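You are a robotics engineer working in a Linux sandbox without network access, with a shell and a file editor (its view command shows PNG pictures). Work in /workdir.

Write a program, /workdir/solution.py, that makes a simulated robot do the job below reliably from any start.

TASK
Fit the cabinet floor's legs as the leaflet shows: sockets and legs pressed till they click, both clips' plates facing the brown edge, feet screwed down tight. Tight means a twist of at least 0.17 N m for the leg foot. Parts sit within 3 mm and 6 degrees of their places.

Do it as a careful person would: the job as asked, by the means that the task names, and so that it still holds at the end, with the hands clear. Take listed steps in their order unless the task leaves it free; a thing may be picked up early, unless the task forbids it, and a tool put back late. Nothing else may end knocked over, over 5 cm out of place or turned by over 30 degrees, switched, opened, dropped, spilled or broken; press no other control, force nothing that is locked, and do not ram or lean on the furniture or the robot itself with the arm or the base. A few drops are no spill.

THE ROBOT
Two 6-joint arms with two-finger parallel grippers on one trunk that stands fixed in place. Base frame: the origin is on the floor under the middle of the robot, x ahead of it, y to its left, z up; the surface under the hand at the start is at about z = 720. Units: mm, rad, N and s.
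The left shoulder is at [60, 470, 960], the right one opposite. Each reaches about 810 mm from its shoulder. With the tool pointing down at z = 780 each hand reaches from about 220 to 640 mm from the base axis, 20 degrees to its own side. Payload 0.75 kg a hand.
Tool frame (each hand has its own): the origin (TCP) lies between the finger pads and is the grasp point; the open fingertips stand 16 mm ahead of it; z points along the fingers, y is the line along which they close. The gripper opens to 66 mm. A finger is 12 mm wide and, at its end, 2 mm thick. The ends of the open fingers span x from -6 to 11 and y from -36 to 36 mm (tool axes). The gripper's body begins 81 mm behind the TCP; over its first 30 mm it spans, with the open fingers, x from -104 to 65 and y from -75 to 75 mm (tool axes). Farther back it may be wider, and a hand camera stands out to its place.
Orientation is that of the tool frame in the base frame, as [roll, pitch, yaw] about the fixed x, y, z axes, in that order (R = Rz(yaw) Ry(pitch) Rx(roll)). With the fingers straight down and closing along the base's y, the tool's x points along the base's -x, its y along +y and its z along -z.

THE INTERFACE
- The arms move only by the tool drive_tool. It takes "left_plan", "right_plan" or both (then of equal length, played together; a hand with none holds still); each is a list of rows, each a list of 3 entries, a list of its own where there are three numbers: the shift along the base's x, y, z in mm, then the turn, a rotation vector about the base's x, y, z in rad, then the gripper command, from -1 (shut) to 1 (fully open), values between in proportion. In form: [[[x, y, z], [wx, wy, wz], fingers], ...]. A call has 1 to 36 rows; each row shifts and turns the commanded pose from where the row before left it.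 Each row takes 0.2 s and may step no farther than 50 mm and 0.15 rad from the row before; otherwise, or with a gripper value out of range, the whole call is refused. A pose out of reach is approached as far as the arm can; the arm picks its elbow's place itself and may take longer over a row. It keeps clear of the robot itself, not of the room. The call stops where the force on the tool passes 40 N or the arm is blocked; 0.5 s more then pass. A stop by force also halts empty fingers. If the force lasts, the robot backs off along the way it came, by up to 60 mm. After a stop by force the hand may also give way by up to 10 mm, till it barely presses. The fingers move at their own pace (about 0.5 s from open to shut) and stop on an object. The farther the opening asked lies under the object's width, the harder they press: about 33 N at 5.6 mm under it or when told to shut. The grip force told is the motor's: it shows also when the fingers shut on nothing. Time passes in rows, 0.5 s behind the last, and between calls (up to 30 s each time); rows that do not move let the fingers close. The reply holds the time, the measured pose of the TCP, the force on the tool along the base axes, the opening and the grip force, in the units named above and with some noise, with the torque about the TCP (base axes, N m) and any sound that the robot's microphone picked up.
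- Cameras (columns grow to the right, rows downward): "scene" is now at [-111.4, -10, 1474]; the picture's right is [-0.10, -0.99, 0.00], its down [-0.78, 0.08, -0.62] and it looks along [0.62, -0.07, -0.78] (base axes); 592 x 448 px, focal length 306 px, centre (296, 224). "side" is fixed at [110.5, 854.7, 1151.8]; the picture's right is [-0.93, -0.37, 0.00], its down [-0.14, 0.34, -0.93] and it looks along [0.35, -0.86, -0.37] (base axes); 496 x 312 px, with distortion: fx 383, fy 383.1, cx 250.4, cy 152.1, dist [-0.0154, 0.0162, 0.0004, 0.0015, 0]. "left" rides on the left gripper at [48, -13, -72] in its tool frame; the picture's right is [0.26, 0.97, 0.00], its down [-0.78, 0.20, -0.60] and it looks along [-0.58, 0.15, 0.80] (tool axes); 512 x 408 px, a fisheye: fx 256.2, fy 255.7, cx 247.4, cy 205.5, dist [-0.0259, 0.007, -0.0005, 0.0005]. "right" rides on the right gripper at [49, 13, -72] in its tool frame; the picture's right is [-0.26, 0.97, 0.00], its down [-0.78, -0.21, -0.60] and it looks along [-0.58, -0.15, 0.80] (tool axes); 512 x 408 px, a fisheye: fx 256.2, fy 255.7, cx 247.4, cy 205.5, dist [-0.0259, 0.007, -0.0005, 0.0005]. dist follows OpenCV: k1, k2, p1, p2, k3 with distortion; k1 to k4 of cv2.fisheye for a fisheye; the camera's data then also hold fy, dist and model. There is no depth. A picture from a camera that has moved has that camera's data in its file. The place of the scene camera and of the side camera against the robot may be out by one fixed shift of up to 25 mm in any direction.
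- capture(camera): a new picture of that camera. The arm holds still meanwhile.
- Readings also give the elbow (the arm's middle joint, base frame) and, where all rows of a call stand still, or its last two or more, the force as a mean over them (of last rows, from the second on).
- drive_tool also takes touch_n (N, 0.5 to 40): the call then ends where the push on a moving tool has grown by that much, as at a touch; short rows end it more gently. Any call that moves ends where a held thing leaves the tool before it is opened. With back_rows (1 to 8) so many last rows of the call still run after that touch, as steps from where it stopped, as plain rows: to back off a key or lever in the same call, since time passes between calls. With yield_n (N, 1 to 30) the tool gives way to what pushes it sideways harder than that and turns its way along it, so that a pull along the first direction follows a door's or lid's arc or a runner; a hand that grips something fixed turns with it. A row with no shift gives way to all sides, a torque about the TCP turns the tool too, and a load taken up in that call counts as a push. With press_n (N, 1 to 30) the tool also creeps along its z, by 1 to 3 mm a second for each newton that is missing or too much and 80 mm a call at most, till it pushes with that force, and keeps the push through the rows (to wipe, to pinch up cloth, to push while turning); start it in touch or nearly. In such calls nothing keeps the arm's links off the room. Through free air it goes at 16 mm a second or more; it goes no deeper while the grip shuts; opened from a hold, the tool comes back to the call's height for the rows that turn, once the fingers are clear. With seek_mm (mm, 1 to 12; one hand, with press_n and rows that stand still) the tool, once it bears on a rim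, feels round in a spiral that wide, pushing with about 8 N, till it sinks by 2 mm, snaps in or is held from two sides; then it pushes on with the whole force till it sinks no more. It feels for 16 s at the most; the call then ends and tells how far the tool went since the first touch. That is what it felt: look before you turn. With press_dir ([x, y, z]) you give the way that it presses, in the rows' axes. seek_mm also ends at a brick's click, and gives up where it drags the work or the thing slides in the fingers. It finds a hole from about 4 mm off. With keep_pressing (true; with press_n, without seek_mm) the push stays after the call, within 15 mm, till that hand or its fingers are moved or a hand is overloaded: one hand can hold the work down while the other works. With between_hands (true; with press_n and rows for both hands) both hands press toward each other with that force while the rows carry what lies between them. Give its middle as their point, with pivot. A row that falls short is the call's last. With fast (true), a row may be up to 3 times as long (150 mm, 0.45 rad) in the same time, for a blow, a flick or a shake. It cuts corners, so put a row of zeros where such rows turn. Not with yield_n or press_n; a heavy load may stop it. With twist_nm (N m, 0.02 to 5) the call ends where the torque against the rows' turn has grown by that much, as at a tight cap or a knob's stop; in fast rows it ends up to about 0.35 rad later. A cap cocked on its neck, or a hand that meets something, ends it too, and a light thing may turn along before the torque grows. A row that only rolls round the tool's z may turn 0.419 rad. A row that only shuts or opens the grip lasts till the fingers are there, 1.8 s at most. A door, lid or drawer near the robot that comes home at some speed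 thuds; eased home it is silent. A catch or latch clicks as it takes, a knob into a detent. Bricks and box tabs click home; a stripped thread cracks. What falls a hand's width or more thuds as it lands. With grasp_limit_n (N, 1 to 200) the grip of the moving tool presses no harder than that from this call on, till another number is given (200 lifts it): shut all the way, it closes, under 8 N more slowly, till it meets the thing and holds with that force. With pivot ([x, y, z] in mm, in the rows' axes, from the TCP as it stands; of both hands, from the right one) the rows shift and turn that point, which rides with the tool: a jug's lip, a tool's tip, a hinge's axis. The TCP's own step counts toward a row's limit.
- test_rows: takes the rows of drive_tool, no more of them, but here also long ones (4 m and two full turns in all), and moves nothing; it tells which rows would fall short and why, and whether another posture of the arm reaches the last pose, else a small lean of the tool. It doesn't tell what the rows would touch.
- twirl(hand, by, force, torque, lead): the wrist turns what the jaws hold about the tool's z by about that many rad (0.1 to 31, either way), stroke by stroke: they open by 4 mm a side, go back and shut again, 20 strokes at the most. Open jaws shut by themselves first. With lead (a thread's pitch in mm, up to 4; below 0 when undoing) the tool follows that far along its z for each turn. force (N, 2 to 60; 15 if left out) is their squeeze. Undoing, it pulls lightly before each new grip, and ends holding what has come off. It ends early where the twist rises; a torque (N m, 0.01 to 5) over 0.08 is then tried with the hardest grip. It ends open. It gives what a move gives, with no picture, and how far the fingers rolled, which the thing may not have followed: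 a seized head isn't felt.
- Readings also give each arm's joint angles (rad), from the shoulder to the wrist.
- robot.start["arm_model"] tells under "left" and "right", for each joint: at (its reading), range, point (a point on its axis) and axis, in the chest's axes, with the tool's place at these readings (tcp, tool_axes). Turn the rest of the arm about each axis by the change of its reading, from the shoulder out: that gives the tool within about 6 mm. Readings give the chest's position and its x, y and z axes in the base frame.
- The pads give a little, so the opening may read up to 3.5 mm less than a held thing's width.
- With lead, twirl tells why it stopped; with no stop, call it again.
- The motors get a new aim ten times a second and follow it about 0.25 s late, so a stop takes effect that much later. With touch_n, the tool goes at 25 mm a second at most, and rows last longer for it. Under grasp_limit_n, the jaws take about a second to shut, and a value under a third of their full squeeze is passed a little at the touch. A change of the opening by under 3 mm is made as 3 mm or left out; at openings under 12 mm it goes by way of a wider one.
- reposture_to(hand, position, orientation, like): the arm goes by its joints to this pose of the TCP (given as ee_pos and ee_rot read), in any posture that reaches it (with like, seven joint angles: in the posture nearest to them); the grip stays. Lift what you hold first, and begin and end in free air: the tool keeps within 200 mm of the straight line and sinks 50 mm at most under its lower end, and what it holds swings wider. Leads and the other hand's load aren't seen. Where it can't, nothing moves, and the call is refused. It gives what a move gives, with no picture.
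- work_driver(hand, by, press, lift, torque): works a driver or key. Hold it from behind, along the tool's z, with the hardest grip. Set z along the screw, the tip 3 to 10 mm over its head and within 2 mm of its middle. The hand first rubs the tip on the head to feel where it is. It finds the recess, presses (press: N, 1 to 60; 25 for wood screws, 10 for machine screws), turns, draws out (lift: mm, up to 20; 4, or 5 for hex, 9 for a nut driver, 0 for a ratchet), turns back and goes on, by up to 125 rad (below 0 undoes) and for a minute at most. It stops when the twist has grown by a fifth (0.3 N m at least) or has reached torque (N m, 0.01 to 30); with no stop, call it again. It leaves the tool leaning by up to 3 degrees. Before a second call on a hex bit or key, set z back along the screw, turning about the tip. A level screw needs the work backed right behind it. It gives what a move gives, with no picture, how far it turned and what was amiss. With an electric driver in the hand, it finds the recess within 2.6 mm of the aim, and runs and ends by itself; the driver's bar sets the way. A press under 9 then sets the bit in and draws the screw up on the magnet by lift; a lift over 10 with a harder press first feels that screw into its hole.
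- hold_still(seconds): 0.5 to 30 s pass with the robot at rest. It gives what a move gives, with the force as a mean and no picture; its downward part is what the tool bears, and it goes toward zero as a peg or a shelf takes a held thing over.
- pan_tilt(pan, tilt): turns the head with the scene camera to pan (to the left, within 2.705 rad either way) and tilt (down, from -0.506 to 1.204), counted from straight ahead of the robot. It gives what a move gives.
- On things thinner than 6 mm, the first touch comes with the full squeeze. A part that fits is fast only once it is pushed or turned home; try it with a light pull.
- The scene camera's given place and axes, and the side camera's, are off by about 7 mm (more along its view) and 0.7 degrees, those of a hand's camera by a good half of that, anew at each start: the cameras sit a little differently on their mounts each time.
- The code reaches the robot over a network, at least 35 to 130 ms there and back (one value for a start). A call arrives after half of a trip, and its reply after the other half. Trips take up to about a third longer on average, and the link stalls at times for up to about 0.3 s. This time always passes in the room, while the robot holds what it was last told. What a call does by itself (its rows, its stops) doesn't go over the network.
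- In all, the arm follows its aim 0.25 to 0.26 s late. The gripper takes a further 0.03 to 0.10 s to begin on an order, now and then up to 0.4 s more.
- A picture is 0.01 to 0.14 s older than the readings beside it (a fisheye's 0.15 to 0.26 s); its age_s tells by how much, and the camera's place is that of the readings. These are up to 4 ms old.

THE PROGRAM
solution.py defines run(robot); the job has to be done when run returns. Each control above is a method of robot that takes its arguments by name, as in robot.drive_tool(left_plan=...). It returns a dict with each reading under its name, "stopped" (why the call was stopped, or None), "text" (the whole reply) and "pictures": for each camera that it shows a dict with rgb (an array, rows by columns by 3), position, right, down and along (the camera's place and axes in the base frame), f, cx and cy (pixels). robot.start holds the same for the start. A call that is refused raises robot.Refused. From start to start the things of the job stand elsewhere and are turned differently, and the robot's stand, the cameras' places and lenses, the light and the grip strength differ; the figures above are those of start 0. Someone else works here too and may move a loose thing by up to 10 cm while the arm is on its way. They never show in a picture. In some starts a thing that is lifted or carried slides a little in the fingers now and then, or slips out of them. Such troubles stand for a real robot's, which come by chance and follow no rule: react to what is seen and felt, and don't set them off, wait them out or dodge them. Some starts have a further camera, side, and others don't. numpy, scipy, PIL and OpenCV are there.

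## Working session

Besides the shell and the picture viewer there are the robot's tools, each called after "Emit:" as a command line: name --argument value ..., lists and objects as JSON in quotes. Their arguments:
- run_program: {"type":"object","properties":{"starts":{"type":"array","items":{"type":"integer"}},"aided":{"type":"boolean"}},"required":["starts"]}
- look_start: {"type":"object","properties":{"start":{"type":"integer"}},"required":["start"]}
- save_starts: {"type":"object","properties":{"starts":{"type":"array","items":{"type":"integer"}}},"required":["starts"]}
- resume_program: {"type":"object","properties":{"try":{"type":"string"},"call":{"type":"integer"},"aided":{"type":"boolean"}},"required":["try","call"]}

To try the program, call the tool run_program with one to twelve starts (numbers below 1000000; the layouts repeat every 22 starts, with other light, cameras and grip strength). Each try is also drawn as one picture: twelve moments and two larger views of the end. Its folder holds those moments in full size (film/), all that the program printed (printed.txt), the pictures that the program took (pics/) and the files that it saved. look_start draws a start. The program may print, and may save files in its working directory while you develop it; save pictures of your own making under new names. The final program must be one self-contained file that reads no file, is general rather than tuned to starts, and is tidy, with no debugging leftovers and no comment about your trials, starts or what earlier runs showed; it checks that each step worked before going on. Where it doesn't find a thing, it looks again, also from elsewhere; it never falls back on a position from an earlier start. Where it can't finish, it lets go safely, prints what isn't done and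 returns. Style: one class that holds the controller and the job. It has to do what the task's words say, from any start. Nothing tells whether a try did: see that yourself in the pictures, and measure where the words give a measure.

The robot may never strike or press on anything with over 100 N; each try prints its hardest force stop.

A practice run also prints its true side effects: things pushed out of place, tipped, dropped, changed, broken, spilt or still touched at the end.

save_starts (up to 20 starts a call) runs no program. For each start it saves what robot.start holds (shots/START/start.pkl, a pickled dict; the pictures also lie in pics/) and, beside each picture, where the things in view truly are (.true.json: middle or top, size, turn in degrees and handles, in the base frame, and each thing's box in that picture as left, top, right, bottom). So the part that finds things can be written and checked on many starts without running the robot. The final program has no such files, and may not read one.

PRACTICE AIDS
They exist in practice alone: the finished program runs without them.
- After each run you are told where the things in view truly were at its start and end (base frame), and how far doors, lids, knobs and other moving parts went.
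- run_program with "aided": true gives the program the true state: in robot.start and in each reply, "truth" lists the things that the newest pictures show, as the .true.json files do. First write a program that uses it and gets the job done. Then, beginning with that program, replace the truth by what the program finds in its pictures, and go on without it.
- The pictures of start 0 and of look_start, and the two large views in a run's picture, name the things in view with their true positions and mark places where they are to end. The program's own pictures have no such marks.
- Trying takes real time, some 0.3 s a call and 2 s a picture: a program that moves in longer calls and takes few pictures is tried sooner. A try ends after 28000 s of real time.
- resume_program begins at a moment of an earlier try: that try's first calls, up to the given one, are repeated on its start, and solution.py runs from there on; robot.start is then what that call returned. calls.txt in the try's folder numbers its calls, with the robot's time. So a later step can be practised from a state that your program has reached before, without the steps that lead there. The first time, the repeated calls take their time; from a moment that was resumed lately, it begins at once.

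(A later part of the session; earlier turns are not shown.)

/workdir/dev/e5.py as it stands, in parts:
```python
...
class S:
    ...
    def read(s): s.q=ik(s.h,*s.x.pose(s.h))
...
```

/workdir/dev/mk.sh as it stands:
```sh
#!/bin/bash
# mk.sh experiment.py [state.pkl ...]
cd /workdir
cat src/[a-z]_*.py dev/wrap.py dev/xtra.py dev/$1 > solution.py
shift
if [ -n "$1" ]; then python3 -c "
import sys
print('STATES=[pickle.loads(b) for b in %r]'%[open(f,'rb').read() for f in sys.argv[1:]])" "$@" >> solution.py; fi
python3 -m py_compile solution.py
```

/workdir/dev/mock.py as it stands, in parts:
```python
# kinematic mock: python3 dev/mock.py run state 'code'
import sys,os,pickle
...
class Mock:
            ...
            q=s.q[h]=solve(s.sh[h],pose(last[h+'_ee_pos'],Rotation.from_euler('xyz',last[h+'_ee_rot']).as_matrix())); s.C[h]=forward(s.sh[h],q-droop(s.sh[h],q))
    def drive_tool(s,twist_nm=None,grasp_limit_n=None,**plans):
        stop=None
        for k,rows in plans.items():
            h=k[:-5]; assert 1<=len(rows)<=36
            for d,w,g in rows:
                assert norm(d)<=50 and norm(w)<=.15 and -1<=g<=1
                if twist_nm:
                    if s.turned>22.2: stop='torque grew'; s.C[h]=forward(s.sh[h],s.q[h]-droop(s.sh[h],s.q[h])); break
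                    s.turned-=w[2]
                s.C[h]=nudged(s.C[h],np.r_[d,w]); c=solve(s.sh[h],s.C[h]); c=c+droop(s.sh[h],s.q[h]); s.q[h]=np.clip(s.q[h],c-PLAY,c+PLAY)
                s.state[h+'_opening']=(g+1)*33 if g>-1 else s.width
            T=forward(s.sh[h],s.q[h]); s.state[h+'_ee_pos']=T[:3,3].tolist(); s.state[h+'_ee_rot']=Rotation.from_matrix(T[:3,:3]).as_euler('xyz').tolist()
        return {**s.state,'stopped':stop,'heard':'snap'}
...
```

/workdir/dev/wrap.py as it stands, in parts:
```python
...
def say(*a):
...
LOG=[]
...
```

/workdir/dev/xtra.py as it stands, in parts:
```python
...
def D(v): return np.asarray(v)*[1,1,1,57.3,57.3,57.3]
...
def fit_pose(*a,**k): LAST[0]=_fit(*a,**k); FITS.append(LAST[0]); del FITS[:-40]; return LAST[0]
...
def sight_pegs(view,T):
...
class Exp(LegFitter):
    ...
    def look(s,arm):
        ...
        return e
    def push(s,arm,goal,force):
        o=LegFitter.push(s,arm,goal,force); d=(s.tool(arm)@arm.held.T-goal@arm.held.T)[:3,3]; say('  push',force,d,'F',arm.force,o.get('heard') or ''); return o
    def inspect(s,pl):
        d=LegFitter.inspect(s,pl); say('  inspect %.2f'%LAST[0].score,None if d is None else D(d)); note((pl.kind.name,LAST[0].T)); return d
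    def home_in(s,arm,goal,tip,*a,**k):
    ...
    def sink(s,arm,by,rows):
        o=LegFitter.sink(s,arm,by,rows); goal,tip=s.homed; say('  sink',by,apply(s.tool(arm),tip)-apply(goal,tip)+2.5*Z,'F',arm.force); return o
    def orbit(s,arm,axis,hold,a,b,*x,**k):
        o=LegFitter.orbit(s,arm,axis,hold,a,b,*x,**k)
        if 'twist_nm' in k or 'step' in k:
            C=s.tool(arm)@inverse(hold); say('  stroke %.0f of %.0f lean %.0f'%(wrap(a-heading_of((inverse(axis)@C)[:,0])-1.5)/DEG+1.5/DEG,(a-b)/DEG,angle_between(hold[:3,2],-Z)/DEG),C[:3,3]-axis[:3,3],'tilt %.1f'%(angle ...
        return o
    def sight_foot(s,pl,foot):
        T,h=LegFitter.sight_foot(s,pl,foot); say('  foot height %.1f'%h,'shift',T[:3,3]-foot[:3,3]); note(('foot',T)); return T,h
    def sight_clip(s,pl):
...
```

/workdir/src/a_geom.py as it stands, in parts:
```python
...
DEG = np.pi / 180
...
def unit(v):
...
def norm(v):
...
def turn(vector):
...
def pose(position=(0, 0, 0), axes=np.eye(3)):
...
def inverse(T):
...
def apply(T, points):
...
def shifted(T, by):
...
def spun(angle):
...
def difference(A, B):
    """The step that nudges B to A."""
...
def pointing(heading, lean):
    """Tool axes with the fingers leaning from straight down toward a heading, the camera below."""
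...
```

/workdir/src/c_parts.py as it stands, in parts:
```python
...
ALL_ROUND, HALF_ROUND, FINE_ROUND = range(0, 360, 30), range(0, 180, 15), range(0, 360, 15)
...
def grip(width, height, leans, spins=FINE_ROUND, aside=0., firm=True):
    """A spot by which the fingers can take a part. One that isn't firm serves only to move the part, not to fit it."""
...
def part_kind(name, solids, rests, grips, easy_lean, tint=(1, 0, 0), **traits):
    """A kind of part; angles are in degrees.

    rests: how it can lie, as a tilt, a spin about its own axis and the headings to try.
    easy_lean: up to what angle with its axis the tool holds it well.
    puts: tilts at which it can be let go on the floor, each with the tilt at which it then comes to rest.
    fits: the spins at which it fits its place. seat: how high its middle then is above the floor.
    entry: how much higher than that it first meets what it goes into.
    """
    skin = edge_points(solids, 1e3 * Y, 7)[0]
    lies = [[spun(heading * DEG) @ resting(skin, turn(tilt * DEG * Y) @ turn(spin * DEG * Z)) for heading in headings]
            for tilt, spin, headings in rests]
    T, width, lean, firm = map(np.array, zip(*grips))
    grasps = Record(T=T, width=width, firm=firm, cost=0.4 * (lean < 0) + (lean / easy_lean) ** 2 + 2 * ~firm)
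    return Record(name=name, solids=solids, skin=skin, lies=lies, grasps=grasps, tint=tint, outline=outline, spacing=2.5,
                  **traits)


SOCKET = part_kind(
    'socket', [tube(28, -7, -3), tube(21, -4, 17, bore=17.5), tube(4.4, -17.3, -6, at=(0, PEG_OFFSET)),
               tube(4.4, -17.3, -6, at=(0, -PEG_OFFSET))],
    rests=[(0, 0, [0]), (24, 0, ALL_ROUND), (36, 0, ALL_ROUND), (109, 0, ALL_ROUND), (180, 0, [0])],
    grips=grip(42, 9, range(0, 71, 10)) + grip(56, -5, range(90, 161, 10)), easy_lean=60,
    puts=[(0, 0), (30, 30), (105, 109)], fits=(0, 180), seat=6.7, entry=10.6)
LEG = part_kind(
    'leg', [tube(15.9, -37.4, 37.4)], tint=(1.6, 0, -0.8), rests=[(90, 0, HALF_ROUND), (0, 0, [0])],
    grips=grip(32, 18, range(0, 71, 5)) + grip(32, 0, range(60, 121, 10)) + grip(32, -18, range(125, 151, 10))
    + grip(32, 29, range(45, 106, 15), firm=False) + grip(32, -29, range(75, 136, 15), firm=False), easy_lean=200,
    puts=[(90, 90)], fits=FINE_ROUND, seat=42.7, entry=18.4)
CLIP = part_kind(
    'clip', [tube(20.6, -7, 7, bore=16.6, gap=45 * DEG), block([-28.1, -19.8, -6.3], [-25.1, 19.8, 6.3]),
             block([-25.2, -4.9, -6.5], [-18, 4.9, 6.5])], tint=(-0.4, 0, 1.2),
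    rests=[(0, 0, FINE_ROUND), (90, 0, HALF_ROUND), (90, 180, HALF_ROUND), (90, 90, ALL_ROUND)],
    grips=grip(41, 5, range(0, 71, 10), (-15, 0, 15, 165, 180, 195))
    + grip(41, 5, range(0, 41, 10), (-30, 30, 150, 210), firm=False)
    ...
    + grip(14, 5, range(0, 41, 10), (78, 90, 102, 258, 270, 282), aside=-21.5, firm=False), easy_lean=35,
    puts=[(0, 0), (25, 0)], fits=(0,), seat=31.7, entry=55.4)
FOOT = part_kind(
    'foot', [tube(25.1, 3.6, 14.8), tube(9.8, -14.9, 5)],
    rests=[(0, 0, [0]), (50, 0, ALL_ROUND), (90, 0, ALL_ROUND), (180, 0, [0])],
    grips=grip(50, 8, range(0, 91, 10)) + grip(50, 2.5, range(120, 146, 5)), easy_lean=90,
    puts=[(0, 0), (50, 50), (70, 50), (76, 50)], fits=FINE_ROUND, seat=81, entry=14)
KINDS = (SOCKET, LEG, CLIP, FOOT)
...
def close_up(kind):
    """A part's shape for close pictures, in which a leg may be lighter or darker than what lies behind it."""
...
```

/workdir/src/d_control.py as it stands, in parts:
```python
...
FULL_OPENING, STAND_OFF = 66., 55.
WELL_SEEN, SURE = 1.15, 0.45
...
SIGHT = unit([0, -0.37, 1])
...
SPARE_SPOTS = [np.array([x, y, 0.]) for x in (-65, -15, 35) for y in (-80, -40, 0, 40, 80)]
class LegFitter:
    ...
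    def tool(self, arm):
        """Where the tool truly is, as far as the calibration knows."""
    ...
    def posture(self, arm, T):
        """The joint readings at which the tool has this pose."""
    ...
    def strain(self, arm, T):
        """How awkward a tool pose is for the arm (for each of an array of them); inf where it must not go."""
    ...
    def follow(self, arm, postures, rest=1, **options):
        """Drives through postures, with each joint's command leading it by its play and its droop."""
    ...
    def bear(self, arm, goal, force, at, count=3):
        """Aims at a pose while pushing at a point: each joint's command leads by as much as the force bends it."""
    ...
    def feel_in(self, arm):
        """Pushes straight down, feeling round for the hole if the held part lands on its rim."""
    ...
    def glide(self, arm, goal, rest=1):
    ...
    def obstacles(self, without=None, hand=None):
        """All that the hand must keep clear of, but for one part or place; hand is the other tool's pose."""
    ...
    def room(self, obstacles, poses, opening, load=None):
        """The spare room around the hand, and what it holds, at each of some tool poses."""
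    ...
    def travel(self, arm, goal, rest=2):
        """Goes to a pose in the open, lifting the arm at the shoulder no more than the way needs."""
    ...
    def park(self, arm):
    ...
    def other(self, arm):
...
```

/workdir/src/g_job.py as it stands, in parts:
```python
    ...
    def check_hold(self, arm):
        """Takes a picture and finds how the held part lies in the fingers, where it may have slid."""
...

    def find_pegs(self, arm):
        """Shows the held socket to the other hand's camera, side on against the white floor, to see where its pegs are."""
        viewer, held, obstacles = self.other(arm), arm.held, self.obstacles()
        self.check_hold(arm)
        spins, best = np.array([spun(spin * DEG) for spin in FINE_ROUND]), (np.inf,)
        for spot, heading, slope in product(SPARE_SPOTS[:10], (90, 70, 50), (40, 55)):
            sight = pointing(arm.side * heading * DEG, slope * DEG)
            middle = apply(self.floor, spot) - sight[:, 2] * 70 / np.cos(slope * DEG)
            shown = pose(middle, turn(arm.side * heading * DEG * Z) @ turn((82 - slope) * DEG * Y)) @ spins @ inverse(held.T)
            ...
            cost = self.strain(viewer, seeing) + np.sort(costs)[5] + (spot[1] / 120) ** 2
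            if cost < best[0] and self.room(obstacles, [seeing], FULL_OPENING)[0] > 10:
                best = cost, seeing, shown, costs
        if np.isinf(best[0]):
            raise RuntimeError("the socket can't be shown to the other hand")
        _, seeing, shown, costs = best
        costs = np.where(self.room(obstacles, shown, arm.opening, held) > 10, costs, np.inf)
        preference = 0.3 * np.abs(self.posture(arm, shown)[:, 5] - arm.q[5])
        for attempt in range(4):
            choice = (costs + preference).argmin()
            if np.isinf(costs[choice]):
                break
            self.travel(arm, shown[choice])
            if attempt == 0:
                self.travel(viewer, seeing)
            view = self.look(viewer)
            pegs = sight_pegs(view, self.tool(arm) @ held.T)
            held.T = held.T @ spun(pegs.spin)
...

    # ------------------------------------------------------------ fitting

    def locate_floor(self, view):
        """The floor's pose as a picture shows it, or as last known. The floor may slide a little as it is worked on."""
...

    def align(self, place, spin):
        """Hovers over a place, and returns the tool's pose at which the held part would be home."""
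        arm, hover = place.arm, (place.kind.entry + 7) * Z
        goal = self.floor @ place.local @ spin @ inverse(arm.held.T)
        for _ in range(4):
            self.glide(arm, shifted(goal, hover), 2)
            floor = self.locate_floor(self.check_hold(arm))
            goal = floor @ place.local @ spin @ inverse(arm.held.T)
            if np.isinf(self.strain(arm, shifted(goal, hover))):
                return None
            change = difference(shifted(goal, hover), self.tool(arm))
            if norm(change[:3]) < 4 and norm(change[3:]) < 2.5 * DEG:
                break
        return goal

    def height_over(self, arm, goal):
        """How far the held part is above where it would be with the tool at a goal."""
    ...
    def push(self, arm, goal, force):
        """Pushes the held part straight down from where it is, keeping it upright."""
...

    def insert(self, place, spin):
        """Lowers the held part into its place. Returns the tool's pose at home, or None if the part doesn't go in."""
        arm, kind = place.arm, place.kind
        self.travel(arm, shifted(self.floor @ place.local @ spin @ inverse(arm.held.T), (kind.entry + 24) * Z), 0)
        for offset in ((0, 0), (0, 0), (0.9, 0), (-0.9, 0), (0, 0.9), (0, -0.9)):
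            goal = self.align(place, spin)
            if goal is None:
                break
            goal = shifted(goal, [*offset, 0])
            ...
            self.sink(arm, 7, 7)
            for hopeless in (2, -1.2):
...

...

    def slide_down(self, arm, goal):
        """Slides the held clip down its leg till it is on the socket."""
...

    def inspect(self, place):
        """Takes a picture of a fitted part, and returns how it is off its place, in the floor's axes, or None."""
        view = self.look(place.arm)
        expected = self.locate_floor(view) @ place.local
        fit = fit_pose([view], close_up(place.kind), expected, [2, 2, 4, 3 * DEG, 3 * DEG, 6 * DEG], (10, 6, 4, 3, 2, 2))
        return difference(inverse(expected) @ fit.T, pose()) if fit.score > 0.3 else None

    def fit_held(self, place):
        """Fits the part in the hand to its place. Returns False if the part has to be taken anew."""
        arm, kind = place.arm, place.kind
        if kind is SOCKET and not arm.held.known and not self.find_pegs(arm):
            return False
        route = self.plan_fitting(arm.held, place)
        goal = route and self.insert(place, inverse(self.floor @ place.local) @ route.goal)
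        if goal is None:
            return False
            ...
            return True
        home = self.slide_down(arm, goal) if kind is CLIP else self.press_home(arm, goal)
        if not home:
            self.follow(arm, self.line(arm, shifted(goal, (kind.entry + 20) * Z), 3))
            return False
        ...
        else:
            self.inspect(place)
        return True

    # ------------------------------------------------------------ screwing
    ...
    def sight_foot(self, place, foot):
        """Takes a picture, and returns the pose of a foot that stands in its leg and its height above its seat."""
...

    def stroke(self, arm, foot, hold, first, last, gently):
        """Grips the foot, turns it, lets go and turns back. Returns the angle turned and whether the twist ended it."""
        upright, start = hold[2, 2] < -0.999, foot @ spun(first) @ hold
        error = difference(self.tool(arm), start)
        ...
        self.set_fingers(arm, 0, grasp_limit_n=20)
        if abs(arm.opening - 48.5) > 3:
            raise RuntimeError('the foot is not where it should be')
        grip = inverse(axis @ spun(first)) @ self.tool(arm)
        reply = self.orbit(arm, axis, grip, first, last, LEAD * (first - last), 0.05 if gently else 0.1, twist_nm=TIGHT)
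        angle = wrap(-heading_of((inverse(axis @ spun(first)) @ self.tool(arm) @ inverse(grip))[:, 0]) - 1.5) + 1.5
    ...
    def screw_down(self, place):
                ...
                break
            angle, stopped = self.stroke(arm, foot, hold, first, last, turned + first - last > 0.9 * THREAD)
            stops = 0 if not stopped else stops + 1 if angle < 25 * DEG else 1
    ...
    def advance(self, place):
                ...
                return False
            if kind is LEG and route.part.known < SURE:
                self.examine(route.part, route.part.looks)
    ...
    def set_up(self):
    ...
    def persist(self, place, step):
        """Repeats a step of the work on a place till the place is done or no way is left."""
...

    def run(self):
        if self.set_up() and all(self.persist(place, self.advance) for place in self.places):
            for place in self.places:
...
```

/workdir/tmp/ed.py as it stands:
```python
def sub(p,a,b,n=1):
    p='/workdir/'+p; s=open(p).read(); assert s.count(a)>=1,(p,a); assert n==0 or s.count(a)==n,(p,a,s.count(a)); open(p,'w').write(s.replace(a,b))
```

```bash
cd /workdir && python3 dev/s1.py 021 leg,clip,foot 0 2 3 4 5 7 | cut -c1-150 | head -150
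```

```text
S0 [209] leg 3 head -30 lean 50 strain 0.0
   [217] n3 (-0.4 -0.3 0.1) > (-0.0 -0.5 -2.5)F2 > (0.1 -0.3 -6.4)F1 IN
      snap 21
S0 [234] leg 1 head -30 lean 70 strain 0.0
   [240] n3 (0.2 -0.1 0.1) > (0.5 0.3 -4.1)F1 IN
      snap 21
S0 [259] leg 2 head -75 lean 50 strain 0.0
   [269] n7 (0.6 -0.1 -0.7) > (0.6 -0.6 -3.2)F0 IN
      snap 16
S0 [286] leg 0 head -120 lean 55 strain 0.0
   [294] n5 (-0.2 0.0 0.1) > (0.6 -0.4 -4.0)F0 IN
      snap 16
S0 [313] clip 1 head 15 lean 0 strain 0.0
   [319] n3 (-0.3 -0.0 -0.8) > (-0.3 0.1 -4.9)F2 IN
S0 [338] clip 0 head 15 lean 0 strain 0.0
   [347] n4 (0.3 -0.6 -0.8) > (0.5 -0.5 -3.3)F1 IN
S0 [365] foot 3 head -180 lean 0 strain 0.0
   [376] n6 (-0.6 -0.5 -1.2) > (-0.7 -1.3 -3.6)F9 IN
S0 [465] foot 1 head -90 lean 20 strain 0.0
   [471] n3 (0.1 -0.5 0.2) > (-0.3 -0.5 -4.1)F4 IN
S0 [560] foot 2 head -45 lean 20 strain 0.0
   [570] n7 (0.4 -0.6 0.4) > (0.4 -0.1 -3.3)F4 IN
S0 [660] foot 0 head -120 lean 20 strain 0.0
   [668] n5 (0.3 0.2 0.7) > (0.1 0.2 -3.4)F3 IN
S2 [265] leg 3 head 0 lean 55 strain 0.0
   [270] n2 (-0.4 -0.3 0.6) > (-0.1 0.3 -2.1)F1 > (0.9 0.5 -5.0)F1 IN
      snap 16
S2 [306] leg 1 head -15 lean 55 strain 0.0
   [314] n5 (-0.2 0.5 0.0) > (0.5 0.2 -4.0)F1 IN
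      snap 21
S2 [348] leg 2 head 0 lean 50 strain 0.0
   [358] n7 (0.7 0.8 0.7) > (-0.3 0.2 -3.5)F1 IN
      snap 16
S2 [393] leg 0 head -1 lean 45 strain 0.0
   [401] n3 (-0.6 -0.1 -1.0) > (0.5 0.5 -4.4)F0 IN
      snap 21
S2 [439] clip 1 head -196 lean 20 strain 0.1
   [446] n2 (-0.1 0.5 -1.3) > (-0.3 0.2 -4.3)F1 IN
S3 [334] leg 3 head -1 lean 55 strain 0.1
   [346] n7 (-0.4 -1.6 -0.8) > (0.9 0.6 -1.7)F2 > (1.4 0.3 -2.0)F6 > (2.3 0.4 -2.0)F7 
   [355] n3 (0.4 0.3 -0.9) > (0.8 0.2 -2.6)F1 > (1.3 0.4 -2.7)F3 > (2.0 0.4 -2.4)F7 
   [366] n5 (-0.1 -0.4 -1.2) > (0.2 0.3 -2.5)F3 > (1.6 0.1 -2.2)F8 > (2.8 0.2 -2.1)F8 
   [379] n7 (-0.5 0.0 -1.0) > (0.9 -0.1 -2.3)F2 > (1.2 -0.1 -6.9)F2 IN
      snap 21
S3 [417] leg 1 head 89 lean 45 strain 0.0
   [422] n2 (-0.4 0.0 -0.2) > (-0.4 0.2 -5.2)F1 IN
      snap 21
S3 [444] leg 2 head 13 lean 45 strain 0.0
   [451] n2 (0.4 -0.2 -0.2) > (0.4 0.7 -4.0)F2 IN
      snap 21
S3 [491] leg 0 head 43 lean 50 strain 0.0
   [497] n3 (-0.4 0.4 -0.2) > (-0.1 0.3 -3.5)F2 IN
      snap 16
S3 [517] clip 1 head -166 lean 0 strain 0.0
   [528] n5 (-0.2 0.2 -0.4) > (-0.2 0.3 -4.5)F2 IN
S3 [552] clip 0 head -16 lean 0 strain 0.0
   [559] n2 (0.2 0.4 0.3) > (0.3 -0.0 -1.0)F6 > (-0.2 0.2 -6.4)F0 IN
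S3 [581] foot 3 head 29 lean 30 strain 0.0
   [587] n1 (0.1 -0.2 1.0) > (-0.8 -0.7 -2.7)F3 IN
S3 [950] foot 1 head 89 lean 20 strain 0.0
   [957] n4 (-0.3 -0.1 -0.2) > (0.2 -0.3 -4.2)F4 IN
S3 [1111] foot 2 head -1 lean 20 strain 0.0
   [1123] n7 (1.0 -0.5 0.9) > (1.7 0.1 -2.9)F9 IN
S4 [247] leg 3 head 0 lean 50 strain 0.0
   [256] n6 (0.7 -0.3 0.0) > (0.5 -0.2 -4.2)F1 IN
      snap 16
S4 [274] leg 1 head -179 lean 50 strain 0.0
   [282] n4 (0.1 0.1 -0.6) > (0.1 1.1 -4.8)F1 IN
      snap 16
S4 [301] leg 2 head 16 lean 60 strain 0.0
   [309] n3 (-0.2 0.2 0.6) > (0.5 -0.3 -2.4)F3 > (0.8 -0.2 -2.4)F6 > (1.3 -0.3 -2.6)F7 IN
      snap 16
S4 [342] leg 0 head 15 lean 45 strain 0.0
   [351] n6 (-0.4 0.2 -0.9) > (0.2 0.7 -4.2)F0 IN
      snap 21
S4 [368] clip 1 head 15 lean 0 strain 0.0
   [372] n1 (0.2 -0.2 -1.1) > (-0.5 0.2 -5.6)F1 IN
S4 [407] clip 0 head -14 lean 0 strain 0.0
   [413] n3 (-0.1 -0.0 0.2) > (0.6 -0.2 -0.4)F10 > (1.1 -0.2 -0.7)F12 
   [421] n3 (-0.4 0.1 -0.2) > (0.2 0.5 -4.6)F1 IN
S4 [441] foot 3 head 16 lean 20 strain 0.0
   [448] n4 (-0.3 -0.6 0.3) > (0.3 -0.5 -2.4)F5 > (1.2 -0.4 -2.5)F6 > (2.4 -0.1 -2.6)F12 IN
S4 [544] foot 1 head 16 lean 10 strain 0.0
   [550] n3 (-0.2 0.1 -0.9) > (-0.2 0.2 -3.6)F7 IN
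S4 [630] foot 2 head 15 lean 10 strain 0.0
   [639] n6 (0.3 -0.1 1.1) > (0.3 0.5 -2.1)F0 > (0.3 -0.1 -3.4)F6 IN
S4 [754] foot 0 head -165 lean 0 strain 0.0
   [761] n2 (0.4 -0.1 0.4) > (0.3 0.2 -3.6)F2 IN
S5 [350] leg 3 head 13 lean 60 strain 0.1
   [359] n4 (0.1 0.1 -0.4) > (0.7 0.5 -2.2)F2 > (1.8 0.8 -2.3)F6 > (2.8 1.1 -2.2)F8 
   [368] n3 (-0.3 -0.0 -0.4) > (0.5 0.3 -2.8)F2 IN
      snap 16
S5 [421] leg 1 head 14 lean 50 strain 0.0
   [428] n4 (-0.0 -0.5 -0.1) > (-0.1 -0.2 -2.9)F3 IN
      snap 26
S5 [451] leg 2 head -61 lean 55 strain 0.0
   [461] n5 (0.2 -0.3 0.5) > (0.2 -0.3 -4.3)F0 IN
      snap 21
S5 [494] leg 0 head 43 lean 55 strain 0.0
   [503] n4 (0.2 -0.2 -0.7) > (0.3 0.7 -3.6)F0 IN
      snap 16
S5 [537] clip 1 head -182 lean 20 strain 0.0
   [552] n5 (0.5 0.1 -0.3) > (0.1 0.4 -1.1)F6 > (0.1 1.1 -1.7)F10 > (-0.3 0.7 -10.0)F-0 IN
S7 [262] leg 3 head 75 lean 55 strain 0.0
   [267] n2 (0.1 -0.3 0.5) > (-0.1 0.5 -2.8)F-1 IN
      snap 16
S7 [287] leg 1 head -255 lean 70 strain 0.0
   [297] n7 (-2.1 0.8 -0.3) > (-0.6 -0.0 -5.9)F0 IN
      snap 21
S7 [316] leg 2 head 30 lean 45 strain 0.0
   [320] n1 (0.1 -0.5 -0.5) > (0.2 0.7 -4.8)F1 IN
      snap 26
S7 [340] leg 0 head 30 lean 65 strain 0.0
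   [348] n3 (-0.2 -0.5 0.5) > (0.3 0.3 -4.1)F1 IN
      snap 16
S7 [366] clip 1 head -195 lean 0 strain 0.0
   [378] n7 (-0.5 1.6 1.4) > (-0.5 1.2 0.1)F8 > (0.1 1.2 0.3)F15 
   [392] n7 (0.9 -1.2 -0.1) > (-0.9 -0.9 -5.2)F1 IN
```

```bash
cd /workdir && for s in 0 2 3 4 5 6 7 8 9 10 12 14; do grep -h "inspect\|snap" runs/021_start$s/out.txt | sed 's/  */ /g' | awk '/snap/{match($0,/\[[^]]*\] F/); h=substr($0,RSTART,RLENGTH); n=split(h,a," "); hh=a[n-1]; if(hh=="]")hh=a[n-2]; f=$3; next} {print "S'$s'",f,hh,$0}' ; done | cut -c1-110
```

```text
S0 16 0.83] [96] inspect 0.80 [-0.18 0.06 0.33 -0.33 -1.36 0.02]
S0 21 -1.26] [129] inspect 0.78 [ 0.05 -0. 0.26 -1.64 0.54 0.01]
S0 21 0.71] [162] inspect 0.82 [-0.09 0.05 0.18 0.11 -0.31 -0. ]
S0 16 -0.32] [199] inspect 0.81 [-0.03 0.1 0.18 -0.28 -0.08 -0. ]
S0 21 -0.38] [228] inspect 0.66 [-0.6 0.62 0.2 0.3 0.2 0. ]
S0 21 -0.32] [250] inspect 0.57 [-0.38 0.25 -0. -0.5 -0.56 0.01]
S0 16 0.51] [278] inspect 0.65 [-0.3 0.95 0.45 -0.06 0.03 0. ]
S0 16 0.4 [303] inspect 0.60 [ 0.14 0.55 0.22 0.5 -0.45 -0. ]
S2 26 1.79] [147] inspect 0.77 [-0.32 0.26 0.97 -3.24 -1.74 0.05]
S2 21 0.43] [175] inspect 0.79 [-0.21 0.01 0.54 -0.59 -1.62 -0.1 ]
S2 16 0.88] [226] inspect 0.87 [ 0.01 0.15 0.21 0.13 0.26 -0.51]
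S2 16 0.62] [255] inspect 0.76 [ 0.14 0.01 -0.07 0.55 -0.45 -0.01]
S2 16 0.22] [280] inspect 0.58 [-1.79 0.13 2.07 0.72 -0.37 0.02]
S2 21 -0.38] [324] inspect 0.61 [-0.21 0.07 0.97 -0.13 -1.02 -0.01]
S2 16 0.71] [367] inspect 0.67 [-0.82 -0.06 0.2 -0.1 -0.9 0.03]
S2 21 0.36] [411] inspect 0.67 [-0.02 -0.03 0.19 0.27 -0.35 -0. ]
S3 34 1.32] [151] inspect 0.86 [-0.18 -0.26 0.28 0.28 0.01 -0. ]
S3 16 1.95] [181] inspect 0.81 [ 0.16 -0.02 -0.06 -0.27 -0.35 -0.02]
S3 21 0.68] [216] inspect 0.80 [-0.49 0.16 0.97 -0.08 0.27 -0. ]
S3 21 -3.01] [326] inspect 0.77 [-0.05 -0.07 -0.13 0.36 0.48 -0. ]
S3 21 0.73] [390] inspect 0.61 [-0.79 0.26 0.46 -0.17 -0.23 -0. ]
S3 21 -0.37] [432] inspect 0.68 [-0.07 -0.63 0.34 0.69 -0.1 0. ]
S3 21 -0.26] [461] inspect 0.66 [-0.7 -0.31 1.24 -0.25 0.22 -0.01]
S3 16 -0.86] [506] inspect 0.66 [-0.3 -0.37 -0.06 -0.18 -0.13 0. ]
S4 21 0.67] [97] inspect 0.84 [-0.17 -0.08 0.3 -0.37 -0.23 -0.02]
S4 21 0.39] [181] inspect 0.80 [ 0.21 0.02 -0.23 -0.27 0.26 -0. ]
S4 21 -0.22] [211] inspect 0.77 [ 0.02 -0.02 -0.04 -0.19 -0.13 -0. ]
S4 16 1.18] [240] inspect 0.82 [ 0.14 0.03 0.41 -0.32 0.73 -0.03]
S4 16 -0.09] [265] inspect 0.61 [-0.77 0.06 0.6 0.45 2.31 0.05]
S4 16 -0.21] [291] inspect 0.78 [-0.63 -0.16 0.71 0.13 -0.09 -0.01]
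S4 16 0.05] [320] inspect 0.58 [-0.47 -0.12 0.2 -0.05 -0.16 0. ]
S4 21 0.3 [361] inspect 0.66 [-0.58 -0.22 0.4 -0.02 -0.3 0.01]
S5 26 0.79] [170] inspect 0.84 [-0.54 -0.2 0.6 0.12 -0.52 -0.01]
S5 16 -0.22] [202] inspect 0.82 [ 0.06 0.08 -0.08 0.23 -1.26 0.01]
S5 21 0.11] [312] inspect 0.79 [ 0.3 0.2 0.59 -0.26 2.06 -0.04]
S5 16 -0.39] [342] inspect 0.80 [-0.07 -0.07 -0.07 0.24 -0.43 0.21]
S5 16 0.82] [377] inspect 0.68 [-0.4 -0.16 0.03 0.13 0.3 -0. ]
S5 26 -0.1 [439] inspect 0.60 [-0.33 -0.14 0.62 0.52 -0.65 -0.01]
S5 21 0.73] [471] inspect 0.61 [-0.44 0.62 -0.09 1.08 0.56 -0. ]
S5 16 0.09] [512] inspect 0.64 [-0.45 -0.42 0.96 0.51 -0.78 0.02]
S6 26 0.86] [97] inspect 0.87 [-0.1 -0.16 0.29 0.71 -0.78 -0. ]
S6 26 0.2 [135] inspect 0.82 [-0. -0.01 0.29 -0.02 0.21 0.01]
S6 21 -0.04] [165] inspect 0.85 [-0.12 0.13 0.25 -0.02 -0.82 -0.01]
S7 21 0.93] [154] inspect 0.80 [-0.24 0.14 0.67 0.13 0.44 0. ]
S7 26 0.5 [187] inspect 0.77 [ 0.15 -0.05 -0.03 0.24 -1.05 -0.02]
S7 21 0.47] [223] inspect 0.83 [ 0.1 -0.08 0.78 0.42 0.61 -0.02]
S7 16 0.8 [253] inspect 0.81 [-0.23 0.08 0.53 0.12 -1.69 -0.01]
S7 16 0.41] [276] inspect 0.62 [ 0.03 0.18 0.21 1.38 -0.56 -0.02]
S7 21 -0.79] [307] inspect 0.62 [ 0.07 -0.03 0.01 -0.57 -0.23 0. ]
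S7 26 0.36] [331] inspect 0.73 [-0.28 -0.27 0.27 -0.21 0.04 -0. ]
S7 16 -0.67] [357] inspect 0.60 [-0.01 0.02 0.1 0.06 -0.09 0. ]
S8 21 0.69] [107] inspect 0.77 [-0.08 -0.04 0.22 0.17 -1.36 0.01]
S8 21 -0.64] [142] inspect 0.81 [ 0.08 -0.08 -0.03 0.2 -0.33 0.01]
S8 21 -0.14] [172] inspect 0.82 [-0.44 -0.05 1.21 -0.35 0.49 -0.01]
S8 16 0.93] [207] inspect 0.79 [-0.05 -0.01 0.15 -0.5 -0.99 -0. ]
S9 21 0.29] [104] inspect 0.86 [ 0.03 -0.16 0.14 0.21 0.08 -0.01]
S9 21 0.65] [156] inspect 0.86 [ 0.17 -0.1 -0.08 0.24 -0.06 -0. ]
S9 21 0.16] [192] inspect 0.81 [ 0.05 0.02 0.06 -0.46 -1.26 0.02]
S9 16 0.76] [224] inspect 0.80 [ 0.14 0.07 -0.08 0.72 -0.52 0.04]
S9 16 0.27] [270] inspect 0.62 [-0.11 -0.09 -0.14 -0.16 0.84 0.02]
S9 16 -0.24] [326] inspect 0.65 [-0.39 0.63 0.11 1.38 0.81 0.01]
S10 26 0.2 [139] inspect 0.84 [-0.06 -0.09 0.17 0.2 -0.76 -0.01]
S10 21 0.5 [169] inspect 0.78 [ 0.19 -0.05 -0.08 -0.25 -0.08 -0.01]
S10 30 0.09] [202] inspect 0.84 [-0.08 0.08 0.18 -0.43 -1.04 0.06]
S10 21 -0.43] [231] inspect 0.79 [ 0. 0.07 0.1 0.27 0.09 -0.01]
S10 26 1.05] [273] inspect 0.58 [-0.7 0.22 0.98 0.25 1.6 0.05]
S14 21 0.5 [101] inspect 0.86 [-0.01 -0.32 0.32 0.15 -0.04 -0. ]
S14 21 0.03] [132] inspect 0.79 [ 0.06 -0.11 0.12 -0.02 0.39 -0. ]
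S14 26 1.16] [250] inspect 0.79 [-0.18 0.18 0.44 -0.23 -0.83 0. ]
```

```bash
cd /workdir && cat > tmp/e24.py <<'EOF'
exec(open('/workdir/tmp/ed.py').read())
sub('src/c_parts.py',"grips=grip(42, 9, range(0, 71, 10))","grips=grip(42, 11.5, range(0, 71, 10))")
sub('src/c_parts.py',"seat=6.7, entry=10.6)","seat=6.7, entry=10.6, bite=3)")
sub('src/c_parts.py',"seat=42.7, entry=18.4)","seat=42.7, entry=18.4, bite=4)")
sub('src/c_parts.py',"seat=31.7, entry=55.4)","seat=31.7, entry=55.4, bite=2.5)")
sub('src/c_parts.py',"seat=81, entry=14)","seat=81, entry=14, bite=2.4)")
sub('src/c_parts.py',"entry: how much higher than that it first meets what it goes into.","entry: how much higher than that it first meets what it goes into. bite: how far past that it is surely in.")
s=open('/workdir/src/g_job.py').read()
a=s.index('    def find_pegs'); b=s.index('    # ------------------------------------------------------------ fitting')
s=s[:a]+'''    def plan_showing(self, arm):
        """Where the other hand can see the held socket side on against the white floor.

        Returns that hand's pose, and poses of this one at all spins of the socket with their costs.
        """
        viewer, held = self.other(arm), arm.held
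        spins, best = np.array([spun(spin * DEG) for spin in FINE_ROUND]), (np.inf,)
        for spot, heading, slope in product(SPARE_SPOTS[:10], (90, 70, 50), (40, 55)):
            sight = pointing(arm.side * heading * DEG, slope * DEG)
            middle = apply(self.floor, spot) - sight[:, 2] * 70 / np.cos(slope * DEG)
            shown = pose(middle, turn(arm.side * heading * DEG * Z) @ turn((82 - slope) * DEG * Y)) @ spins @ inverse(held.T)
            axes = pointing(arm.side * heading * DEG, (slope - 16) * DEG)
            seeing = pose(middle - axes @ (viewer.mount[:3, 3] + 165 * viewer.mount[:3, :3] @ SIGHT), axes)
            costs, base = self.strain(arm, shown), self.strain(viewer, seeing) + (spot[1] / 120) ** 2
            if base + np.sort(costs)[4] < best[0] and self.room(self.obstacles(), [seeing], FULL_OPENING)[0] > 10:
                costs = np.where(self.room(self.obstacles(hand=seeing), shown, arm.opening, held) > 8, costs, np.inf)
                best = min(best, (base + np.sort(costs)[4], seeing, shown, costs), key=lambda option: option[0])
        return best[1:]

    def find_pegs(self, arm):
        """Shows the held socket to the other hand's camera to see where its pegs are. Returns whether they were seen."""
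        viewer, held = self.other(arm), arm.held
        self.check_hold(arm)
        showing = self.plan_showing(arm)
        if not showing:
            return False
        seeing, shown, costs = showing
        preference = 0.3 * np.abs(self.posture(arm, shown)[:, 5] - arm.q[5])
        for _ in range(4):
            choice = (costs + preference).argmin()
            self.travel(arm, shown[choice])
            self.travel(viewer, seeing)
            view = self.look(viewer)
            self.park(viewer)
            pegs = sight_pegs(view, self.tool(arm) @ held.T)
            held.T = held.T @ spun(pegs.spin)
            if pegs.clear and pegs.doubt < 1.5 * DEG:
                held.known = 1.
                break
            line = np.einsum('nij,j->ni', shown[:, :3, :3], held.T[:3, 1])
            askew = np.arccos(np.abs(line @ unit(shown[choice][:3, 3] - view.T[:3, 3])))
            preference, costs[choice] = ((askew - 45 * DEG) / (15 * DEG)) ** 2, np.inf
        return held.known > 0

'''+s[b:]
a=s.index('    def insert'); b=s.index('    def slide_down')
s=s[:a]+'''    def enter(self, arm, goal):
        """Lowers the held part from just above its place. Returns whether it went in."""
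        kind = arm.held.kind

        def depth():
            return kind.entry - self.height_over(arm, goal)

        self.sink(arm, 7, 7)
        for hopeless in (-2, 1.2):
            if hopeless < depth() < kind.bite + 0.2:
                self.sink(arm, 3, 3)
        if depth() > kind.bite or kind is CLIP or kind is FOOT:
            return depth() > kind.bite
        self.feel_in(arm)
        return depth() > kind.bite - 1.2

    def insert(self, place, spin):
        """Sets the held part into its place. Returns the tool's pose at home, or None if the part doesn't go in."""
        arm, kind = place.arm, place.kind
        self.travel(arm, shifted(self.floor @ place.local @ spin @ inverse(arm.held.T), (kind.entry + 24) * Z), 0)
        for offset in ((0, 0), (0, 0), (0.9, 0), (-0.9, 0), (0, 0.9), (0, -0.9))[:3 if kind is SOCKET else 6]:
            goal = self.align(place, spin)
            if goal is None:
                break
            goal = shifted(goal, [*offset, 0])
            self.home_in(arm, shifted(goal, (kind.entry + 2.5) * Z), apply(arm.held.T, kind.skin[:, 2].min() * Z))
            if self.enter(arm, goal):
                return goal
            self.push(arm, goal, 0)
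        self.glide(arm, shifted(self.tool(arm), 25 * Z))
        return None

    def press_home(self, arm, goal):
        """Presses the held part down, harder and harder, till it clicks; if it doesn't, again with a slight lean."""
        held = arm.held
        seat = pose([*(self.tool(arm) @ held.T)[:2, 3], (goal @ held.T)[2, 3]], (goal @ held.T)[:3, :3])
        if self.height_over(arm, goal) > 7:
            self.follow(arm, self.line(arm, shifted(seat @ inverse(held.T), 5 * Z), 3))
        across = goal[:3, 1]
        for lean in (0 * Z, 0 * Z, across, -across, np.cross(across, Z), np.cross(Z, across)):
            goal = pose(seat[:3, 3], turn(2.5 * DEG * lean) @ seat[:3, :3]) @ inverse(held.T)
            for force in (6, 11, 16, 21, 26, 30, 34, 37):
                if held.clicked or self.height_over(arm, goal) < -5 or self.push(arm, goal, force)['stopped']:
                    break
            self.push(arm, goal, 0)
            if held.clicked:
                return True
            self.check_hold(arm)
        return held.kind is SOCKET and self.height_over(arm, goal) < 2.5

'''+s[b:]
a=s.index('    def inspect'); b=s.index('    def fit_held')
s=s[:a]+'''    def inspect(self, place):
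        """Takes a picture of a place. Returns whether its part is in it."""
        view = self.look(place.arm)
        seat = self.locate_floor(view) @ place.local
        fit = fit_pose([view], close_up(place.kind), seat, [2, 2, 4, 3 * DEG, 3 * DEG, 6 * DEG], (10, 6, 4, 3, 2, 2))
        return fit.score > 0.25 and norm(fit.T[:3, 3] - seat[:3, 3]) < 6

    def vacate(self, place):
        """Notes that a place's part has come off and lies near it."""
        place.filled = place.done = False
        self.last_seen = [apply(self.floor, place.local[:3, 3])]

'''+s[b:]
open('/workdir/src/g_job.py','w').write(s)
sub('src/g_job.py',"""        else:
            self.inspect(place)
        return True""","""        elif not self.inspect(place):
            self.vacate(place)
        return True""")
sub('src/g_job.py',"if kind is LEG and route.part.known < SURE:","if kind is LEG and route.part.known < SURE and route.part.looks < 2:")
sub('src/g_job.py','''    def stroke(self, arm, foot, hold, first, last, gently):
        """Grips the foot, turns it, lets go and turns back. Returns the angle turned and whether the twist ended it."""
        upright, start =''','''    def stroke(self, place, foot, hold, first, last, gently):
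        """Grips the foot, turns it, lets go and turns back. Returns the angle turned and whether the twist ended it."""
        arm, upright, start = place.arm,''')
sub('src/g_job.py',"""        if abs(arm.opening - 48.5) > 3:
            raise""","""        if abs(arm.opening - 48.5) > 3:
            if arm.opening < 36:
                self.vacate(place)
            raise""")
sub('src/g_job.py',"self.stroke(arm, foot,","self.stroke(place, foot,")
sub('src/g_job.py','''    def run(self):
        if self.set_up() and all(self.persist(place, self.advance) for place in self.places):''','''    def fit_all(self, kind):
        """Fills all places of a kind, going round them again with a fresh look at the parts if one is left over."""
        for _ in range(3):
            if all([self.persist(place, self.advance) for place in self.places if place.kind is kind]):
                return True
            for part in self.loose:
                part.quality, part.looks = min(part.quality, 0.6 if part.kind is kind else 1), 0
        return False

    def run(self):
        if self.set_up() and all(self.fit_all(kind) for kind in KINDS):''')
# dev logging
sub('dev/xtra.py',"d=LegFitter.inspect(s,pl); say('  inspect %.2f'%LAST[0].score,None if d is None else D(d));","d=LegFitter.inspect(s,pl); say('  inspect %.2f'%LAST[0].score,d,D(difference(LAST[0].T,s.floor@pl.local)));")
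sub('dev/xtra.py',"    def orbit(s,","""    def feel_in(s,arm):
        LegFitter.feel_in(s,arm); goal,tip=s.homed; o=LOG[-1][2]; say('  seek',apply(s.tool(arm),tip)-apply(goal,tip)+2.5*Z,'F',arm.force,o.get('heard') or '',o.get('the %s tool went since the first touch'%arm.name))
    def orbit(s,""")
sub('dev/xtra.py',"T,h=LegFitter.sight_foot(s,pl,foot); say('  foot height %.1f'%h,","del FITS[:]; T,h=LegFitter.sight_foot(s,pl,foot); say('  foot height %.1f score %.2f'%(h,FITS[0].score),")
sub('dev/mock.py',"def drive_tool(s,twist_nm=None,grasp_limit_n=None,**plans):","def drive_tool(s,twist_nm=None,grasp_limit_n=None,press_n=None,seek_mm=None,press_dir=None,**plans):")
EOF
python3 tmp/e24.py && dev/mk.sh full.py && grep -h "pegs" runs/021_start*/out.txt | awk '{print $6,$8,$10,$13}' | sort -n | tr '\n' ';'
```

```text
0.8 10.2 -3.3 True;0.8 10.4 -2.2 True;0.8 8.8 -3.7 True;0.8 8.9 -2.5 True;0.8 9.6 -3.6 True;0.8 9.9 -4.2 True;0.9 10.0 -4.8 True;0.9 10.6 -4.0 True;0.9 10.6 -4.2 True;0.9 5.5 -2.0 True;0.9 7.5 -2.4 True;0.9 7.6 -2.5 True;0.9 7.7 -3.6 True;0.9 8.6 -2.8 True;0.9 8.9 -2.7 True;0.9 9.6 -3.9 True;1.0 10.0 -3.1 True;1.0 10.1 -3.5 True;1.0 10.2 -2.7 True;1.0 5.5 -1.8 True;1.0 5.8 -0.6 True;1.0 6.0 -3.4 True;1.0 6.4 -2.9 True;1.0 6.9 -4.2 True;1.0 7.0 -1.8 True;1.0 8.2 -2.4 True;1.0 8.8 -3.3 True;1.0 9.0 -4.7 True;1.0 9.3 -2.6 True;1.0 9.3 -3.5 True;1.0 9.6 -3.2 True;1.0 9.6 -3.6 True;1.0 9.6 -4.2 True;1.0 9.8 -3.7 True;1.1 10.0 -4.4 True;1.1 10.1 -2.7 True;1.1 5.2 -1.8 True;1.1 5.6 -3.7 True;1.1 7.8 -2.0 True;1.1 8.0 -2.3 True;1.1 8.0 -2.9 True;1.1 8.5 -3.5 True;1.1 8.6 -2.6 True;1.1 8.6 -2.6 True;1.1 8.9 -4.5 True;1.1 9.0 -2.9 True;1.1 9.0 -3.2 True;1.1 9.0 -4.1 True;1.1 9.1 -1.4 True;1.1 9.3 -1.7 True;1.1 9.3 -3.1 True;1.1 9.5 -2.7 True;1.1 9.5 -3.1 True;1.2 10.8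 -4.6 True;1.2 6.2 -1.2 True;1.2 6.2 -1.3 True;1.2 6.8 -1.1 True;1.2 7.5 -1.8 True;1.2 7.8 -2.4 True;1.2 8.4 -1.2 True;1.2 8.4 -2.7 True;1.2 8.8 -3.6 True;1.2 8.9 -2.1 True;1.2 8.9 -3.5 True;1.2 9.0 -3.0 True;1.2 9.1 -1.7 True;1.2 9.3 -3.7 True;1.2 9.3 -4.2 True;1.2 9.5 -3.1 True;1.2 9.7 -3.9 True;1.2 9.9 -4.5 True;1.3 8.1 -1.2 True;1.3 8.3 -1.5 True;1.3 8.7 -2.3 True;1.3 8.9 -1.4 True;1.3 9.0 -2.3 True;1.3 9.2 -4.2 True;1.3 9.5 -0.8 True;1.4 6.0 -0.2 True;1.4 8.0 -2.0 True;1.4 8.4 -2.0 True;1.4 8.7 -1.5 True;1.4 8.7 -3.0 True;1.4 8.8 -2.5 True;1.4 9.5 -4.3 True;1.5 10.2 -3.7 True;1.5 10.4 -3.5 True;1.5 7.5 -1.6 True;1.5 8.6 -1.2 True;1.5 8.6 -2.8 True;1.5 8.7 -3.7 True;1.5 9.0 -0.4 True;1.5 9.3 -0.9 True;1.6 9.1 -4.6 True;1.6 9.5 -3.5 True;1.6 9.6 -2.8 True;1.6 9.8 -3.9 True;1.7 9.1 -3.2 True;1.7 9.7 -3.2 True;1.8 6.7 -2.8 True;1.9 7.1 -2.3 True;1.9 7.2 -2.1 True;2.0 5.4 -2.5 True;2.0 6.9 -2.4 True;2.1 5.3 -1.7 True;2.1 9.2 1.7 True;2.2 9.5 0.1 True;2.2 9.6 4.9 True;2.3 10.1 0.4 True;2.3 10.1 2.4 True;2.3 4.9 -2.0 True;2.3 8.1 -0.2 True;2.4 4.5 -0.5 True;2.4 5.1 -2.0 True;2.4 9.9 3.6 True;2.6 4.8 -2.2 True;2.7 4.3 -0.4 True;2.7 8.9 6.4 True;2.7 9.4 0.3 True;3.0 8.9 -2.8 True;3.2 10.0 8.9 True;3.2 10.4 6.8 True;3.2 8.6 -2.6 True;3.2 9.6 -2.9 True;3.4 9.7 -1.7 True;3.7 9.2 8.1 True;4.0 8.0 -2.4 True;4.2 9.9 5.2 True;4.6 10.4 8.4 True;
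```

```bash
cd /workdir && cat > tmp/e25.py <<'EOF'
exec(open('/workdir/tmp/ed.py').read())
sub('src/g_job.py',"""        for _ in range(4):
            choice = (costs""","""        for attempt in range(4):
            choice = (costs""")
sub('src/g_job.py',"pegs.doubt < 1.5 * DEG","pegs.doubt < (1.25 + 0.3 * attempt) * DEG")
s=open('/workdir/src/g_job.py').read()
a=s.index('    def align'); b=s.index('    def inspect')
s=s[:a]+'''    def over(self, arm, seat, height):
        """The tool's pose at which the held part is at a height above a seat."""
        return shifted(seat, height * Z) @ inverse(arm.held.T)

    def height_over(self, arm, seat):
        return (self.tool(arm) @ arm.held.T - seat)[2, 3]

    def align(self, place, spin):
        """Hovers over a place, and returns the pose that the held part will have in it; None if that is out of reach."""
        arm, hover = place.arm, place.kind.entry + 7
        seat = self.floor @ place.local @ spin
        for _ in range(4):
            self.glide(arm, self.over(arm, seat, hover), 2)
            seat = self.locate_floor(self.check_hold(arm)) @ place.local @ spin
            if np.isinf(self.strain(arm, self.over(arm, seat, hover))):
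                return None
            change = difference(self.over(arm, seat, hover), self.tool(arm))
            if norm(change[:3]) < 4 and norm(change[3:]) < 2.5 * DEG:
                break
        return seat

    def push(self, arm, axes, force):
        """Pushes the held part straight down from where it is, keeping it set along these axes."""
        middle = apply(self.tool(arm), arm.held.T[:3, 3])
        return self.bear(arm, self.over(arm, pose(middle, axes), 0), -force * Z, middle)

    def enter(self, arm, seat):
        """Lowers the held part from just above its place. Returns whether it went in."""
        kind = arm.held.kind

        def depth():
            return kind.entry - self.height_over(arm, seat)

        self.sink(arm, 7, 7)
        for hopeless in (-2, 1.2):
            if hopeless < depth() < kind.bite + 0.2:
                self.sink(arm, 3, 3)
        if depth() > kind.bite or kind is CLIP or kind is FOOT:
            return depth() > kind.bite
        self.feel_in(arm)
        return depth() > kind.bite - 1.2

    def insert(self, place, spin):
        """Sets the held part into its place. Returns the pose that it will have at home, or None if it doesn't go in."""
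        arm, kind = place.arm, place.kind
        self.travel(arm, self.over(arm, self.floor @ place.local @ spin, kind.entry + 24), 0)
        for offset in ((0, 0), (0, 0), (0.9, 0), (-0.9, 0), (0, 0.9), (0, -0.9))[:3 if kind is SOCKET else 6]:
            seat = self.align(place, spin)
            if seat is None:
                break
            seat = shifted(seat, [*offset, 0])
            self.home_in(arm, self.over(arm, seat, kind.entry + 2.5), apply(arm.held.T, kind.skin[:, 2].min() * Z))
            if self.enter(arm, seat):
                return seat
            self.push(arm, seat[:3, :3], 0)
        self.glide(arm, shifted(self.tool(arm), 25 * Z))
        return None

    def press_home(self, arm, seat):
        """Presses the held part down, harder and harder, till it clicks; if it doesn't, again with a slight lean."""
        held, across = arm.held, self.tool(arm)[:3, 1]
        if self.height_over(arm, seat) > 8:
            seat = pose([*apply(self.tool(arm), held.T[:3, 3])[:2], seat[2, 3]], seat[:3, :3])
            self.follow(arm, self.line(arm, self.over(arm, seat, 5), 3))
        for lean in (0 * Z, 0 * Z, across, -across, np.cross(across, Z), np.cross(Z, across)):
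            axes = turn(2.5 * DEG * lean) @ seat[:3, :3]
            for force in (6, 11, 16, 21, 26, 30, 34, 37):
                if held.clicked or self.height_over(arm, seat) < -5 or self.push(arm, axes, force)['stopped']:
                    break
            self.push(arm, seat[:3, :3], 0)
            if held.clicked:
                return True
            self.check_hold(arm)
        return held.kind is SOCKET and self.height_over(arm, seat) < 2.5

    def slide_down(self, arm, seat):
        """Slides the held clip down its leg till it is on the socket."""
        for height in (38, 26, 14, 5, 0.5):
            self.follow(arm, self.line(arm, self.over(arm, seat, height), 3))
            if self.height_over(arm, seat) > height + 6:
                return False
        return True

'''+s[b:]
open('/workdir/src/g_job.py','w').write(s)
sub('src/g_job.py',"""        goal = route and self.insert(place, inverse(self.floor @ place.local) @ route.goal)
        if goal is None:""","""        seat = route and self.insert(place, inverse(self.floor @ place.local) @ route.goal)
        if seat is None:""")
sub('src/g_job.py',"""self.slide_down(arm, goal) if kind is CLIP else self.press_home(arm, goal)""","""self.slide_down(arm, seat) if kind is CLIP else self.press_home(arm, seat)""")
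sub('src/g_job.py',"""self.line(arm, shifted(goal, (kind.entry + 20) * Z), 3))""","""self.line(arm, self.over(arm, seat, kind.entry + 20), 3))""")
sub('dev/xtra.py',"""    def push(s,arm,goal,force):
        o=LegFitter.push(s,arm,goal,force); d=(s.tool(arm)@arm.held.T-goal@arm.held.T)[:3,3];""","""    def align(s,pl,spin): s.seat=LegFitter.align(s,pl,spin); return s.seat
    def push(s,arm,axes,force):
        o=LegFitter.push(s,arm,axes,force); d=(s.tool(arm)@arm.held.T-s.seat)[:3,3];""")
EOF
python3 tmp/e25.py && dev/mk.sh full.py && ls runs/021_start0/state*.pkl | sed 's/.*state//;s/.pkl//' | sort -n | tr '\n' ' ' && grep -n "==" runs/021_start0/out.txt | head -40
```

```text
67 76 96 105 129 139 162 170 199 209 228 234 250 253 259 278 286 303 313 327 329 338 355 357 365 377 458 465 472 552 560 571 653 660 669 747 750 762 795 819 4:[67] == socket 3  real 280 
8:[76] == socket 3  real 304 held
24:[96] == socket 1  real 386 
30:[105] == socket 1  real 402 held
49:[129] == socket 2  real 508 
52:[139] == socket 2  real 527 held
71:[162] == socket 0  real 616 
74:[170] == socket 0  real 631 held
92:[199] == leg 3  real 821 
95:[209] == leg 3  real 863 held
112:[228] == leg 1  real 972 
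115:[234] == leg 1  real 988 held
129:[250] == leg 2  real 1078 
133:[253] == leg 2  real 1089 
136:[259] == leg 2  real 1106 held
149:[278] == leg 0  real 1184 
152:[286] == leg 0  real 1205 held
165:[303] == clip 1  real 1267 
168:[313] == clip 1  real 1285 held
175:[327] == square 1 real 1323
178:[329] == clip 0  real 1328 
181:[338] == clip 0  real 1345 held
190:[355] == square 0 real 1402
193:[357] == foot 3  real 1406 
196:[365] == foot 3  real 1424 held
205:[377] == foot 3  real 1468 held
244:[458] == foot 1  real 1977 
247:[465] == foot 1  real 1990 held
254:[472] == foot 1  real 2017 held
293:[552] == foot 2  real 2489 
296:[560] == foot 2  real 2509 held
303:[571] == foot 2  real 2552 held
343:[653] == foot 0  real 3019 
346:[660] == foot 0  real 3040 held
353:[669] == foot 0  real 3086 held
391:[747] == square 1 real 3614
394:[750] == square 0 real 3627
402:[762] == square 1 real 3681
419:[795] == square 1 real 3785
```

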